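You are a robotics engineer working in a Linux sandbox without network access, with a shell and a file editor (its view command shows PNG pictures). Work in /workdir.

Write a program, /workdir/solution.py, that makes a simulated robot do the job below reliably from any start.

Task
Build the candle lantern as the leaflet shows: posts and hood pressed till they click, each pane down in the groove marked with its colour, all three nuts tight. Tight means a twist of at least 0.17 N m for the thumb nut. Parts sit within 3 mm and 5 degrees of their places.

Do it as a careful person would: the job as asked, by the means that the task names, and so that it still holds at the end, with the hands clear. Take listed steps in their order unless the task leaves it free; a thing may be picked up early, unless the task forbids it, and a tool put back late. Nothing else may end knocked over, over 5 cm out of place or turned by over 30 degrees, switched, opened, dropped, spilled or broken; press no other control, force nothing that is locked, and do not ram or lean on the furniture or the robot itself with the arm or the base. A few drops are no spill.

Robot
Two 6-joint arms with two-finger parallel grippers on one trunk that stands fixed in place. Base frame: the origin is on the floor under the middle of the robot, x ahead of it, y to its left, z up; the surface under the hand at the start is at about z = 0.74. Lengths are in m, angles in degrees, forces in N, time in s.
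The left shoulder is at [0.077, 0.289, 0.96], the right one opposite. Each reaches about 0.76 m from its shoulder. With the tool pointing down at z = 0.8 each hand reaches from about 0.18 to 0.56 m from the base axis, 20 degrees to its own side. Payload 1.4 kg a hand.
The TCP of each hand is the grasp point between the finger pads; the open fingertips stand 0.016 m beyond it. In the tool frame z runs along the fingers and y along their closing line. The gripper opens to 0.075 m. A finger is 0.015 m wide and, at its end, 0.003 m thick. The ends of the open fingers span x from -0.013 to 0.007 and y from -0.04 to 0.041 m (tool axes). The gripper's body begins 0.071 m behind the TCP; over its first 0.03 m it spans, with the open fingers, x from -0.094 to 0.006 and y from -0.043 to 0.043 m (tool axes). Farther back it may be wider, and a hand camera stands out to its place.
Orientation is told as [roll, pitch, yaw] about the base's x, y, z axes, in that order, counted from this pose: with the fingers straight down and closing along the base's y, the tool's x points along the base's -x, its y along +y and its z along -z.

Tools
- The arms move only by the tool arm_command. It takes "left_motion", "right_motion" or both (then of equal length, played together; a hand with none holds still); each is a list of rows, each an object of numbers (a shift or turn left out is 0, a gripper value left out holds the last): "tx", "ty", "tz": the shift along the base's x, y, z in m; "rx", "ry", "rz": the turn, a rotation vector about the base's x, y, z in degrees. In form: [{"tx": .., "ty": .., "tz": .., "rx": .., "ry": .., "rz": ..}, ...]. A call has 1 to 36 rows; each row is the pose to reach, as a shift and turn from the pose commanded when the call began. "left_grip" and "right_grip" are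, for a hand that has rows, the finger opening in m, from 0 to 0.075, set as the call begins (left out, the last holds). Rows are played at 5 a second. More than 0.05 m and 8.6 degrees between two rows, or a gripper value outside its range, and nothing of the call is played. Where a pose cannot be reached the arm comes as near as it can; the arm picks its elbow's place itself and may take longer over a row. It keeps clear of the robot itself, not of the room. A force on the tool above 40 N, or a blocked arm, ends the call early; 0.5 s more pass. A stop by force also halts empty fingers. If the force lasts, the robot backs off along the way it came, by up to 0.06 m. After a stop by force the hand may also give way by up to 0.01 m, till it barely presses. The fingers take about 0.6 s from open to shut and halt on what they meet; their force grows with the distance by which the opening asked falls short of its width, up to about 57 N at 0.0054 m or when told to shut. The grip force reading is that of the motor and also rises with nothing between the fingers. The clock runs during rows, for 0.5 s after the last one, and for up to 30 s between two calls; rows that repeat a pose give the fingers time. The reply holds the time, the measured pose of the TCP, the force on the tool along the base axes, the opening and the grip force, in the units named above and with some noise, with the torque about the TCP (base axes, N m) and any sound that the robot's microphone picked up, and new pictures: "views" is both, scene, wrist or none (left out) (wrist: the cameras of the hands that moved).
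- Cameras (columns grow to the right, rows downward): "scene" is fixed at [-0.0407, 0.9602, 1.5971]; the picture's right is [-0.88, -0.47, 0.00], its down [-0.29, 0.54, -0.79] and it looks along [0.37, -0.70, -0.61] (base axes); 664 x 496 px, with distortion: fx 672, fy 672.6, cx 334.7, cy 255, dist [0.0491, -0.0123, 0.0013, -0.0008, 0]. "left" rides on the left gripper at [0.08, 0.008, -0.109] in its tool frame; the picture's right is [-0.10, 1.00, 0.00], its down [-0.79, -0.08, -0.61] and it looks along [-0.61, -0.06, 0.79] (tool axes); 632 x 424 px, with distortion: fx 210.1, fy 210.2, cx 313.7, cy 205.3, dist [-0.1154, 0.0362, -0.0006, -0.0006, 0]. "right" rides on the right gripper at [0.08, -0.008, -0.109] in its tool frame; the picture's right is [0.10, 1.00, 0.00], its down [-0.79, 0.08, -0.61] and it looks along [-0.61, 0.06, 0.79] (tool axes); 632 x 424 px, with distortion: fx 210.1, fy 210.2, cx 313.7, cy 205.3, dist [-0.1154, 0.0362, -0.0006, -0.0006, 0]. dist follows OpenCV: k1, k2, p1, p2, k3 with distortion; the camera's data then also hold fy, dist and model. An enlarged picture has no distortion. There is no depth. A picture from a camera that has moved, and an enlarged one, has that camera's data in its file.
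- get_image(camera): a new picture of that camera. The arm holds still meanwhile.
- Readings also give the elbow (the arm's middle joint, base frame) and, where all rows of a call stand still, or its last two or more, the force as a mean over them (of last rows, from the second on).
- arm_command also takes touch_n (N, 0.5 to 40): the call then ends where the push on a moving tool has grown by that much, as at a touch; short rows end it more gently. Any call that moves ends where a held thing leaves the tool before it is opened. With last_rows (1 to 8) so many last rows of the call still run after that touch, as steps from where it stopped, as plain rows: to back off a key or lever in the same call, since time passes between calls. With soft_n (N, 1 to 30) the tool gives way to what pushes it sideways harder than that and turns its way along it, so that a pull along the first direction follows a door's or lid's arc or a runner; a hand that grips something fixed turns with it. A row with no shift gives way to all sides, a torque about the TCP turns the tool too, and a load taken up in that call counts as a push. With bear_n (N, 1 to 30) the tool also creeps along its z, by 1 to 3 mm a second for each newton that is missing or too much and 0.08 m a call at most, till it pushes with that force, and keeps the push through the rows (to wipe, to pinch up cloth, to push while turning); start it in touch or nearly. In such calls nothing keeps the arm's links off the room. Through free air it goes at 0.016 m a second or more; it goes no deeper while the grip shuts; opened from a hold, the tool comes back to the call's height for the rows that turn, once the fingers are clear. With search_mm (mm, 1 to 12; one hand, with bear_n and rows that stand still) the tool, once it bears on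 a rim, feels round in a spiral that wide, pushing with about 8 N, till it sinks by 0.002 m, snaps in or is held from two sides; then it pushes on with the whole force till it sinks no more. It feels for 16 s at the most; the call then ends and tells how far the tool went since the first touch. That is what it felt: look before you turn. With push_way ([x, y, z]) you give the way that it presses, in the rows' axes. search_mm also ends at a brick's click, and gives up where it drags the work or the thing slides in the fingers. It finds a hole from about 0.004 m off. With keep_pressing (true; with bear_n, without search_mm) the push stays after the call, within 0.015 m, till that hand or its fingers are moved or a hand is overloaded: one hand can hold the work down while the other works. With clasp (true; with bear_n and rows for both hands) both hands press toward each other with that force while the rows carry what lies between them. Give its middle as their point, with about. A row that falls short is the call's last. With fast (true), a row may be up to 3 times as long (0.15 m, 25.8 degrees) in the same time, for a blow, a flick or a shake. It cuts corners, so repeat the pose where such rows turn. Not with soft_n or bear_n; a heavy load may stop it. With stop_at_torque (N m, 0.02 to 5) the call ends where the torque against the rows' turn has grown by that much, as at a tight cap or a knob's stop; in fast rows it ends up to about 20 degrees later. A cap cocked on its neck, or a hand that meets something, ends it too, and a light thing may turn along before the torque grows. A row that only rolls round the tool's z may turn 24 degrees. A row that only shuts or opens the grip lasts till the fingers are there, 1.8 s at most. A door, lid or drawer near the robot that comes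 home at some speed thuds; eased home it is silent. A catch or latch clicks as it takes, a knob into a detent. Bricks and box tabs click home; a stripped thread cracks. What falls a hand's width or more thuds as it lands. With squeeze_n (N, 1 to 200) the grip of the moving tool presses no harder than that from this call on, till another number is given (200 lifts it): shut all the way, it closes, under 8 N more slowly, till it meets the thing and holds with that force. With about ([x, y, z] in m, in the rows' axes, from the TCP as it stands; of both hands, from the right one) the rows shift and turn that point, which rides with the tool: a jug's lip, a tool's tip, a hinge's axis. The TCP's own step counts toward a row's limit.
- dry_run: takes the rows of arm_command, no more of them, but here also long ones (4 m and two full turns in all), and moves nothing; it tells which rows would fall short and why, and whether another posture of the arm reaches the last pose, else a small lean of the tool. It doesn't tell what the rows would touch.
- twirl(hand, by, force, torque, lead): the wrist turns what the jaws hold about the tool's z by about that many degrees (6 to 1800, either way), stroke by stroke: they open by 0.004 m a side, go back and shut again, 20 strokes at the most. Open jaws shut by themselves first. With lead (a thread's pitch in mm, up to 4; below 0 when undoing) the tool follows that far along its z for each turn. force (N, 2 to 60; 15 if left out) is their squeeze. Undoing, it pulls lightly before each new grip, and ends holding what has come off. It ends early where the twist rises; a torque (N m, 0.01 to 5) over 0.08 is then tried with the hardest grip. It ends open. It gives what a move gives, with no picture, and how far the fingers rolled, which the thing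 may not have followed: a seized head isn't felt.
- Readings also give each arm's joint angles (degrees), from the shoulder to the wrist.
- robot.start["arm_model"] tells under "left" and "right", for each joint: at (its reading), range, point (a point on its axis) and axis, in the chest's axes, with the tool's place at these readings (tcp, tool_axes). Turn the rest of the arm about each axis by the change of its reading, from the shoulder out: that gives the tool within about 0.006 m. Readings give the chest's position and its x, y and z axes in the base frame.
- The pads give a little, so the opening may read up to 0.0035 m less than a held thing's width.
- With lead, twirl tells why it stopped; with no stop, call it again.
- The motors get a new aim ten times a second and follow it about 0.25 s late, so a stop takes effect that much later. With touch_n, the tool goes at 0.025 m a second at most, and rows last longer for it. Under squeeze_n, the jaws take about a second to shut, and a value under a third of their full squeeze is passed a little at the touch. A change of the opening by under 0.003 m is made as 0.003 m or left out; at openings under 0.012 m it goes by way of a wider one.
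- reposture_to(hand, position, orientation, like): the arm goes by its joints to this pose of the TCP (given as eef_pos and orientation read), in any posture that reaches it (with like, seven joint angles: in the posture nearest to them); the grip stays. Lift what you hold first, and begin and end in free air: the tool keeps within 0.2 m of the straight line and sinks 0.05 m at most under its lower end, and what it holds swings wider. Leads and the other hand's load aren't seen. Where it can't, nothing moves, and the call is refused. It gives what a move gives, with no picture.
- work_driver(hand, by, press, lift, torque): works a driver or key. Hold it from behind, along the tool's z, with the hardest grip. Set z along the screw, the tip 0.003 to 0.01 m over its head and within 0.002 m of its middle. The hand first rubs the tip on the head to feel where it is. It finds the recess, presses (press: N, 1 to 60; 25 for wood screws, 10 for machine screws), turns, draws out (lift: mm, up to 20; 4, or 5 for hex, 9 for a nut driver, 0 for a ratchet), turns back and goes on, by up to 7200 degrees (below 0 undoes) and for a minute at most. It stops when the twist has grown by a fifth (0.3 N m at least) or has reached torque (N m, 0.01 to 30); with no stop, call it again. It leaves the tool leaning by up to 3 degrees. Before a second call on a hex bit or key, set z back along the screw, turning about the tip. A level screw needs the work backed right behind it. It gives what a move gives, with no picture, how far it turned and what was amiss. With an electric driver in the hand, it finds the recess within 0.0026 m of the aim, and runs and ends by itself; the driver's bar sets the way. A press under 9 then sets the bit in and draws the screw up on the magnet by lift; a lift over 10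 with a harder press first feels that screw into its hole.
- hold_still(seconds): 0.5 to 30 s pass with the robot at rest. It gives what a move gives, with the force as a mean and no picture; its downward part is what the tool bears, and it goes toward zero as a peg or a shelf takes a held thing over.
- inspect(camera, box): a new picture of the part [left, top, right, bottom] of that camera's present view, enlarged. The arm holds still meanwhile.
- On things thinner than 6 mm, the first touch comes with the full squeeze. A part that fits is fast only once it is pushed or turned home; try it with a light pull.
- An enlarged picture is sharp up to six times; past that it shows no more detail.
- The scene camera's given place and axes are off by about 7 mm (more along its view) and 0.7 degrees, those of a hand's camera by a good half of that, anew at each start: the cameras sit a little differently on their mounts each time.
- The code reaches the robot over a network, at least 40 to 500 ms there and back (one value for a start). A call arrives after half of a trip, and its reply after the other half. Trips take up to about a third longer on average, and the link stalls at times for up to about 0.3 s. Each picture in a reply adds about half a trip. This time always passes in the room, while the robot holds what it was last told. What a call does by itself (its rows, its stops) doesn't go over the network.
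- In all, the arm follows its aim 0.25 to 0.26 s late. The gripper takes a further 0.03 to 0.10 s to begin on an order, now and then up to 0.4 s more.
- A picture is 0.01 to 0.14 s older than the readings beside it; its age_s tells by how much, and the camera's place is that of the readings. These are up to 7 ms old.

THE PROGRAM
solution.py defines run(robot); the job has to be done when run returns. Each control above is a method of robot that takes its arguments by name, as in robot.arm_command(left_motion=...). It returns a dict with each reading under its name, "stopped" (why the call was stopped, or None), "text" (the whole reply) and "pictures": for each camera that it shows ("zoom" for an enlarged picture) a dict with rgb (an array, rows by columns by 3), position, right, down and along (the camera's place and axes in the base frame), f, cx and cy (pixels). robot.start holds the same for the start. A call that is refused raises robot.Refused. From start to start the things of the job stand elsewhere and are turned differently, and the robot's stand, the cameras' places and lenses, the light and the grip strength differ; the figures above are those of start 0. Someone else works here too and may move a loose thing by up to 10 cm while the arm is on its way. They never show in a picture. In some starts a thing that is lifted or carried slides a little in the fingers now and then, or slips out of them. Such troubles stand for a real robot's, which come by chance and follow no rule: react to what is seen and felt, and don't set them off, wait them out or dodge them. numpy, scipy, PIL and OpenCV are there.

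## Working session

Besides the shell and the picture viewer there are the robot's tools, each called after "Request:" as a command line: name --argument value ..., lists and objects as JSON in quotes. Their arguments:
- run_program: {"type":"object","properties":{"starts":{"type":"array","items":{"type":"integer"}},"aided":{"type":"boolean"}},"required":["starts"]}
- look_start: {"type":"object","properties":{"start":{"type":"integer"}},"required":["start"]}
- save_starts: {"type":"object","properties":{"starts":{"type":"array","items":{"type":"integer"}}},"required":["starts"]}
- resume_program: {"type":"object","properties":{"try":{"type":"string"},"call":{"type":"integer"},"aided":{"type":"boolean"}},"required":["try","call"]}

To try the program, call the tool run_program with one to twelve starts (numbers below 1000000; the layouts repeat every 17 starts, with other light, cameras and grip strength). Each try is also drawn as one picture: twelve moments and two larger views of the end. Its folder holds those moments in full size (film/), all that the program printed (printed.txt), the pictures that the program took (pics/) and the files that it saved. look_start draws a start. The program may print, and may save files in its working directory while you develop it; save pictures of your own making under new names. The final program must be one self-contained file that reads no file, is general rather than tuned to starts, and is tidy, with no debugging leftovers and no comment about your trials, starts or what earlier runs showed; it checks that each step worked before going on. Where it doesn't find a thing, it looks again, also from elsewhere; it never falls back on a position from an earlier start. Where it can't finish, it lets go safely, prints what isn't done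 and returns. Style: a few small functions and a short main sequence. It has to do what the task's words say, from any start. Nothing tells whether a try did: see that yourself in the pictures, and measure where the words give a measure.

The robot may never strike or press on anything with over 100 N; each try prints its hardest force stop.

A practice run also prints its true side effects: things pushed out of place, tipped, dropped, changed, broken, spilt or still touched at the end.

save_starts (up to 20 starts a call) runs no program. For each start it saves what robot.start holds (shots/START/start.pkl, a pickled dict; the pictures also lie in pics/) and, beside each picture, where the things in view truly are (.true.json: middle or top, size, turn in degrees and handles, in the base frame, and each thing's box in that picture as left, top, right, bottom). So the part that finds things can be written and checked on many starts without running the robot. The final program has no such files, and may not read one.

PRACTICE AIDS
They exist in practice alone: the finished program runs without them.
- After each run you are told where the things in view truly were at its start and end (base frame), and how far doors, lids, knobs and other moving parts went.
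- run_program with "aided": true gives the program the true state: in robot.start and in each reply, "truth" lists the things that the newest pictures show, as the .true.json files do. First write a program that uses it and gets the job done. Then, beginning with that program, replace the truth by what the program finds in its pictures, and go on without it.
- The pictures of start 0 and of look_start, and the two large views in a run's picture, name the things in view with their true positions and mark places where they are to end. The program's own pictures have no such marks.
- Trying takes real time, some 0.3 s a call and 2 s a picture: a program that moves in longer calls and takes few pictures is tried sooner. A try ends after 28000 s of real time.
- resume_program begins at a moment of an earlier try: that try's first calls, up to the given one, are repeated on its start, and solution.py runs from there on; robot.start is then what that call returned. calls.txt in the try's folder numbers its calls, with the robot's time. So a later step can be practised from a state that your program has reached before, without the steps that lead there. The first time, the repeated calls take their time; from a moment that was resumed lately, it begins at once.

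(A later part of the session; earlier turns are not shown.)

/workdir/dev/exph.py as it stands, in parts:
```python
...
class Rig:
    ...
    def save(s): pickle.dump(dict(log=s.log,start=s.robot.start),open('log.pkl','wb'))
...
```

View /workdir/tmp/end026_0.png

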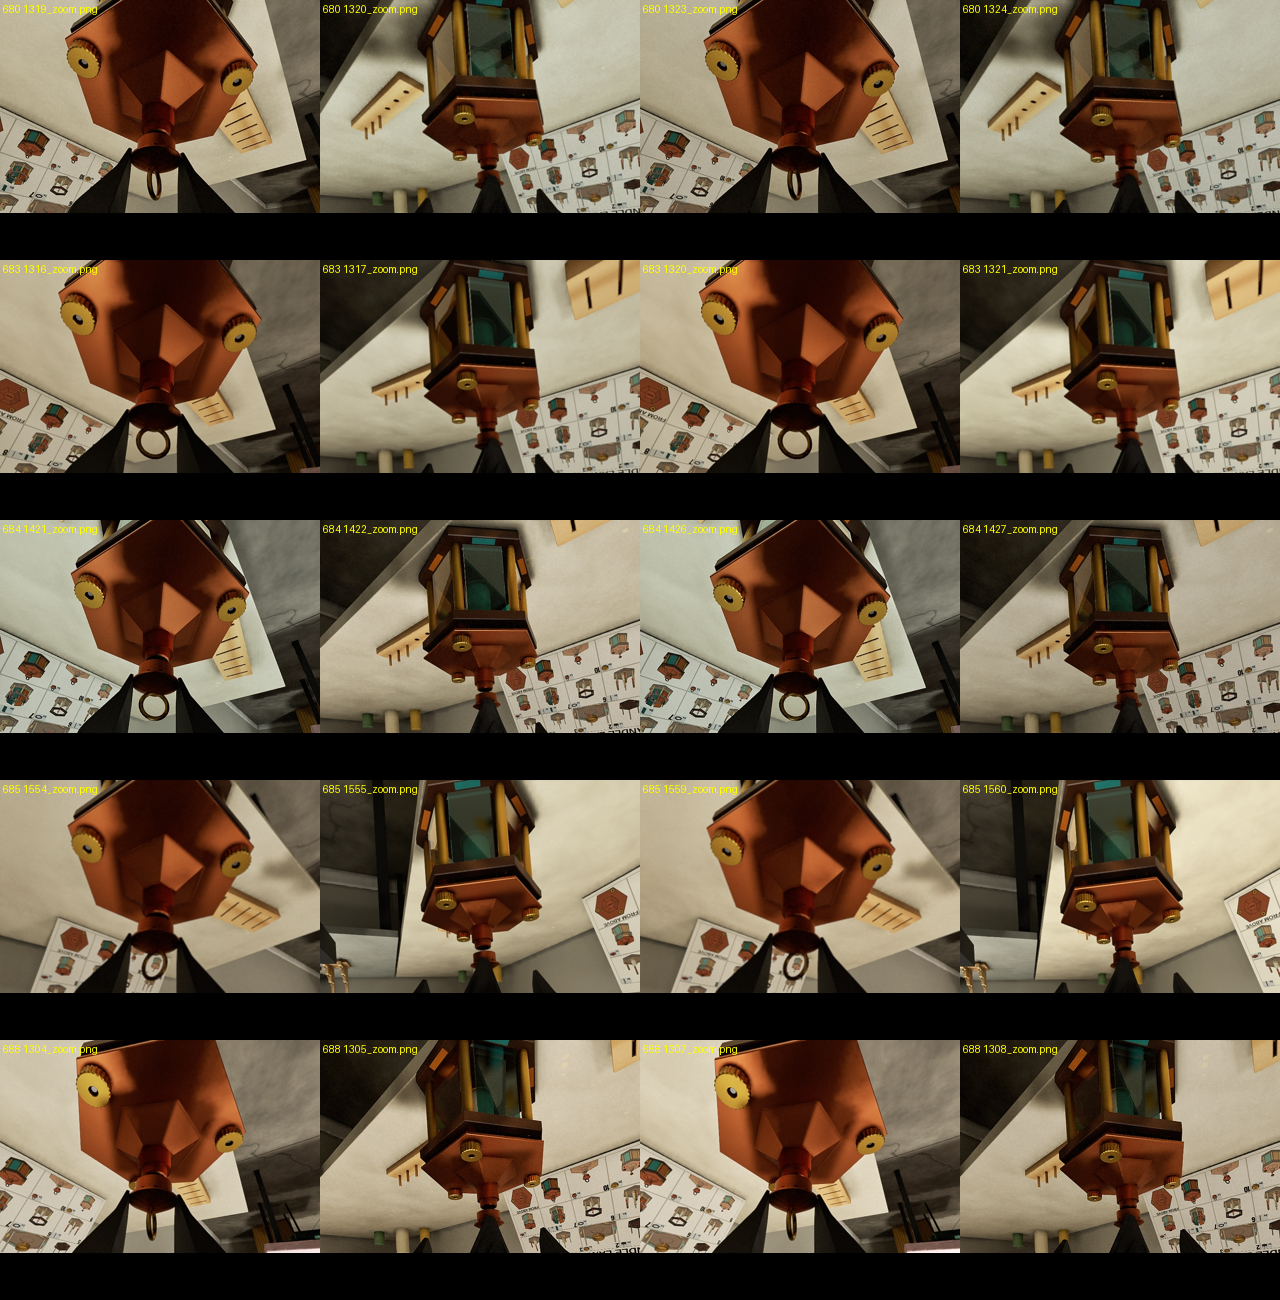

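View /workdir/tmp/end026_1.png

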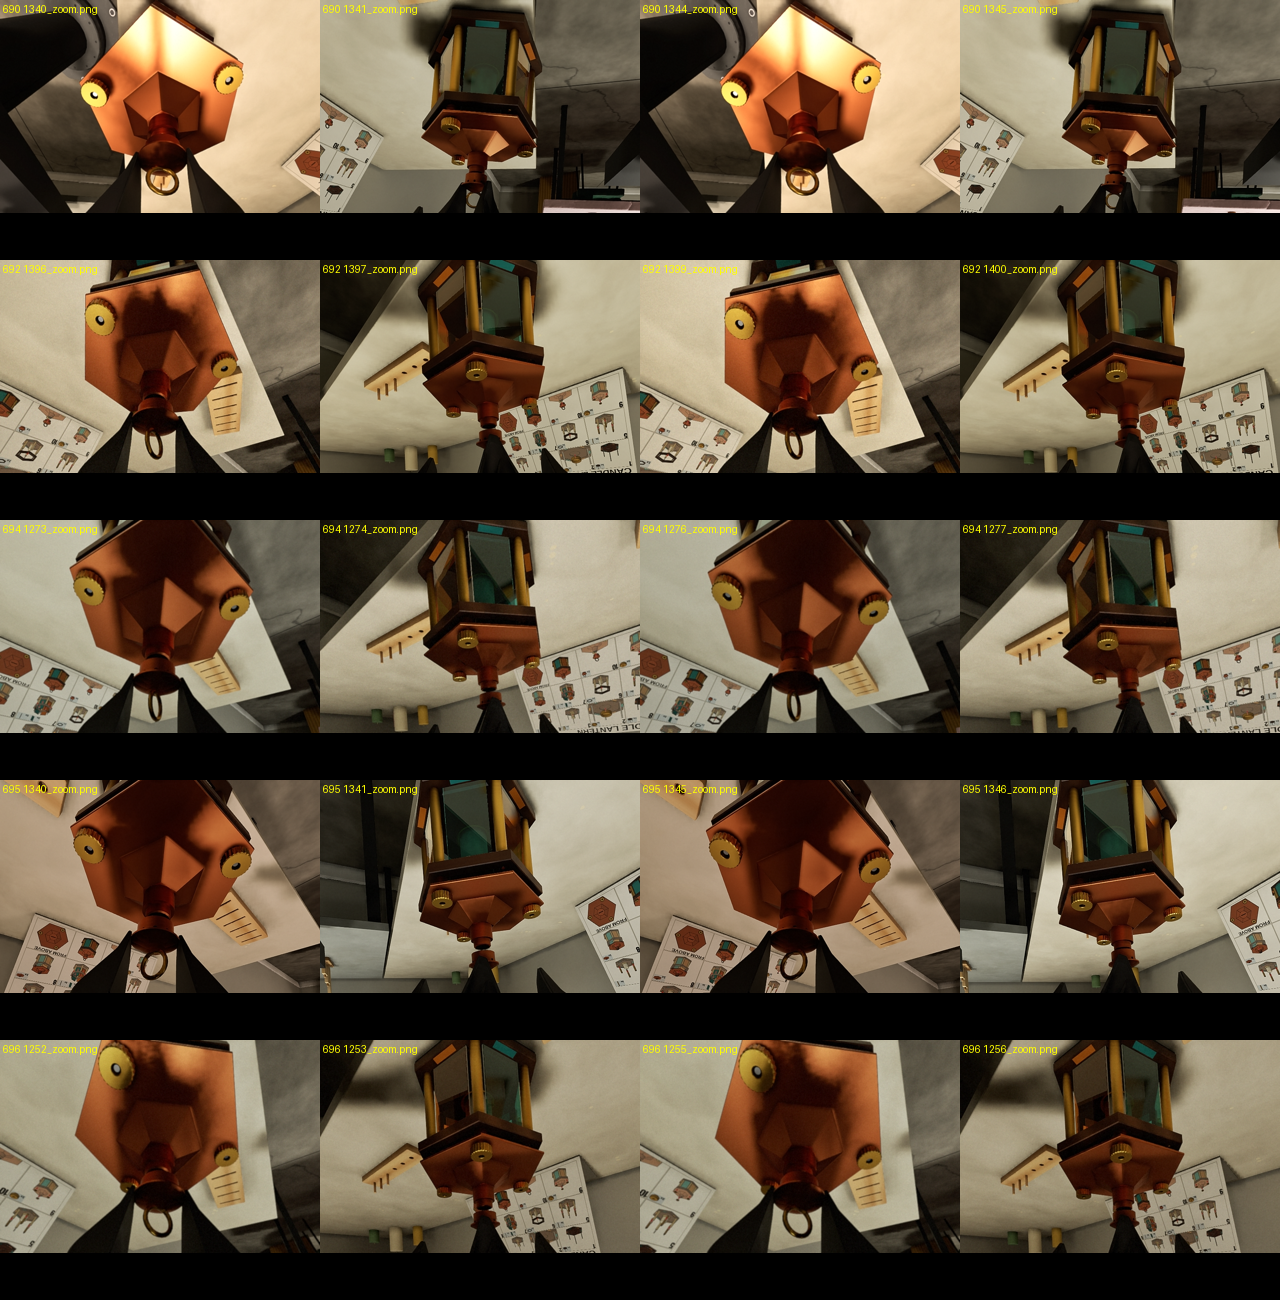

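```bash
cd /workdir && python3 - <<'E'
from PIL import Image, ImageDraw
import glob
sheet=Image.new('RGB',(4*400,3*340))
for i,d in enumerate(sorted(glob.glob('runs/026_start*'))):
    im=Image.open(sorted(glob.glob(d+'/film/11_*'))[0]).convert('RGB').crop((170,90,420,302)).resize((400,340),Image.LANCZOS)
    ImageDraw.Draw(im).text((4,4), d[-3:], fill=(255,255,0))
    sheet.paste(im,(i%4*400,i//4*340))
sheet.save('tmp/end026_final.png')
E
head -5 runs/026_start695/calls.txt | cut -c1-250; grep -n "def press" -A22 solution.py; for s in 695 694 690; do echo == $s; grep -n "bear_n" runs/026_start$s/calls.txt | cut -c1-170 | head -5; wc -l runs/026_start$s/calls.txt; done
```

```text
1 0.8 s reposture_to
2 1.7 s reposture_to
3 4.6 s arm_command
4 7.5 s arm_command
5 7.6 s inspect
1696:def press(arm, point, force):
1697-    """Bear down at a point without leaning the hand, unless that asks too much of the wrist."""
1698-    beyond = arm.bearing(arm.angles, point, -force * UP)
1699-    if abs(beyond).max() < 12 * DEGREE:
1700-        aim = arm.aiming(arm.angles) + beyond
1701-        arm.play([*np.linspace(arm.aim, aim, 3 + int(force / 4))[1:], aim])
1702-
1703-
1704-def reach_for(cell, thing, way, opening):
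1705-    """Look at a thing from above and go down to it."""
1706-    arm = way.arm
1707-    thing.put(way.start, thing.parent)
1708-    go_alone(cell, arm, ascent(arm, *arm.way([thing.place @ way.hold]))[:5][-1], opening)
1709-    view = cell.look(arm, thing.skin, 0.012 if thing.parent else 0.025)
1710-    spread = doubt(0.003, 0.0005, 1.2, 1.5) if thing.parent else doubt(0.005, 0.0005, 0.2, 1.5)
1711-    found = cell.fit(thing, [view], joined(blur_of(view, thing.place), spread))
1712-    if found.quality < SEEN:
1713-        raise Trouble(f'the {thing.kind.name} is not where it was')
1714-    thing.put(found.place, thing.parent)
1715-    thing.handled = True
1716-    path = ascent(arm, *arm.way([thing.place @ way.hold]))
1717-    arm.glide(path[3:0:-1] or path)
1718-    arm.reach(thing.place @ way.hold, 0.0012)
== 695
1291 runs/026_start695/calls.txt
== 694
1223 runs/026_start694/calls.txt
== 690
1289 runs/026_start690/calls.txt
```

View /workdir/tmp/end026_final.png

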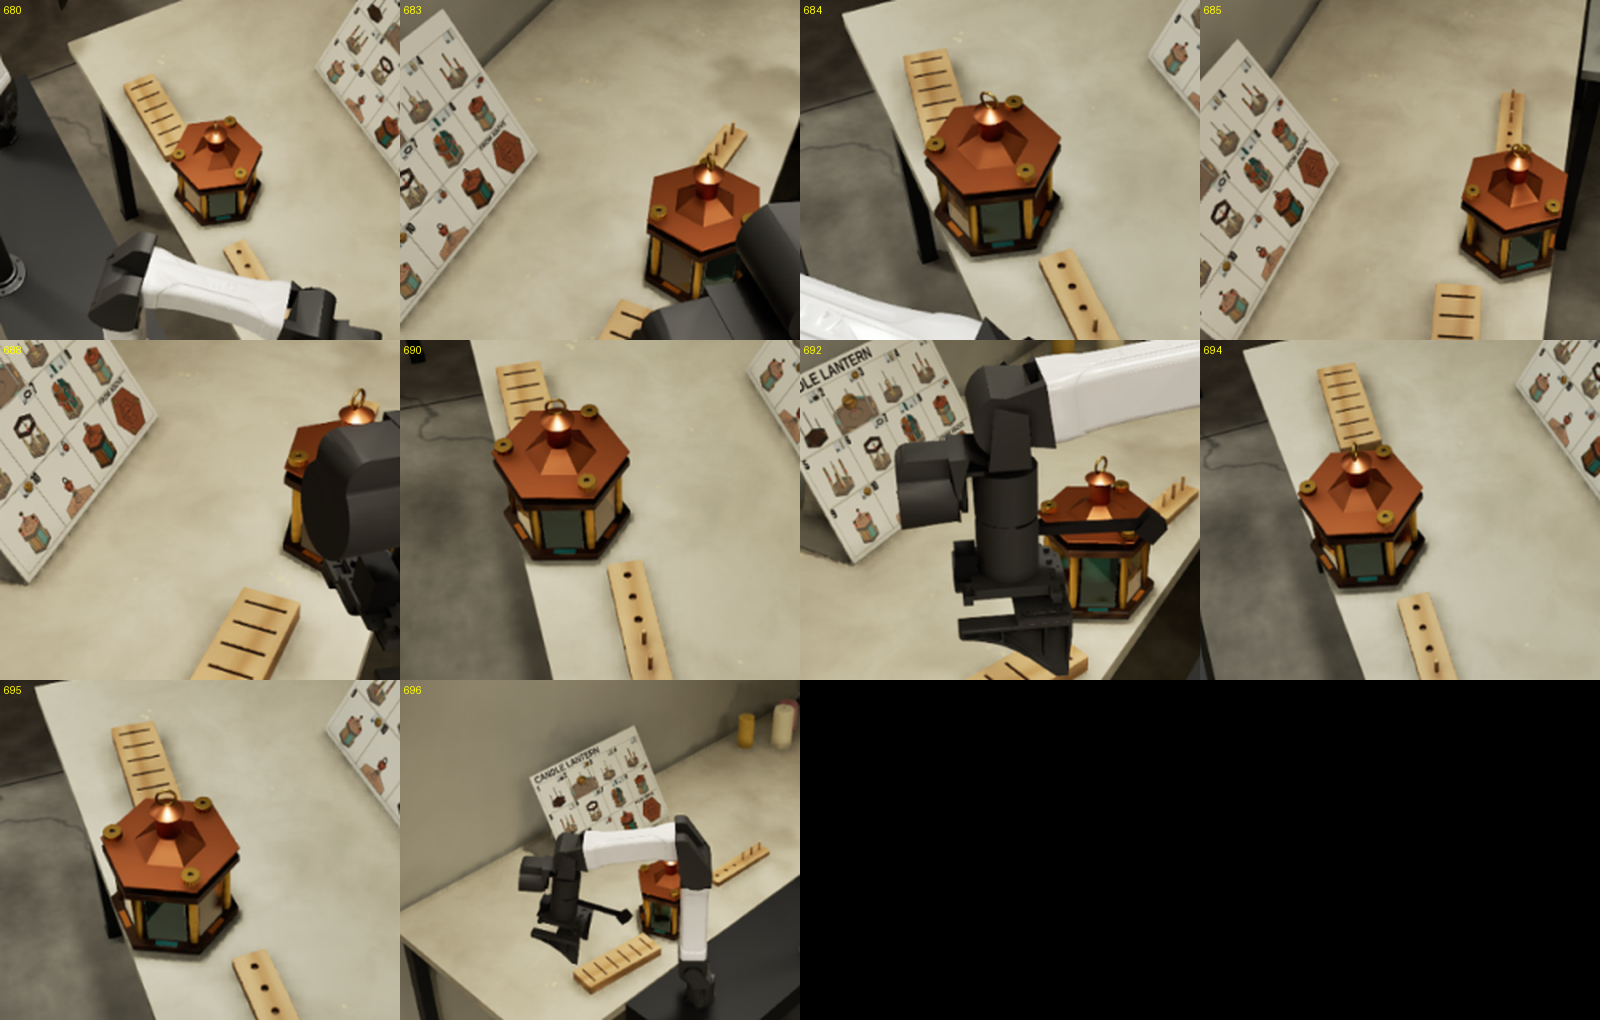

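```bash
cd /workdir && tail -22 runs/026_start695/calls.txt; echo; tail -16 runs/026_start694/calls.txt; cmp solution.py runs/026_start695/solution.py && echo "solution.py is the version that ran"; python3 -m py_compile solution.py && echo compiles; grep -nE "open\(|pickle|truth|np\.load|imread|imwrite" solution.py
```

```text
1270 2518.3 s arm_command
1271 2519.6 s arm_command
1272 2519.7 s inspect
1273 2519.9 s inspect
1274 2521.9 s arm_command
1275 2523.2 s arm_command
1276 2524.4 s arm_command
1277 2524.6 s inspect
1278 2524.8 s inspect
1279 2527.4 s arm_command
1280 2528.7 s arm_command
1281 2530.5 s arm_command
1282 2532.4 s arm_command
1283 2534.4 s arm_command
1284 2536.7 s arm_command
1285 2538.1 s arm_command
1286 2539.2 s arm_command
1287 2540.8 s arm_command
1288 2542.7 s arm_command
1289 2544.6 s arm_command
1290 2549.3 s arm_command
1291 2556.5 s arm_command

1208 2326.9 s arm_command
1209 2327.0 s inspect
1210 2327.1 s inspect
1211 2329.4 s arm_command
1212 2330.6 s arm_command
1213 2332.5 s arm_command
1214 2334.3 s arm_command
1215 2336.4 s arm_command
1216 2338.6 s arm_command
1217 2340.0 s arm_command
1218 2341.0 s arm_command
1219 2342.6 s arm_command
1220 2344.3 s arm_command
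1221 2346.2 s arm_command
1222 2351.3 s arm_command
1223 2358.4 s arm_command
solution.py is the version that ran
compiles
```

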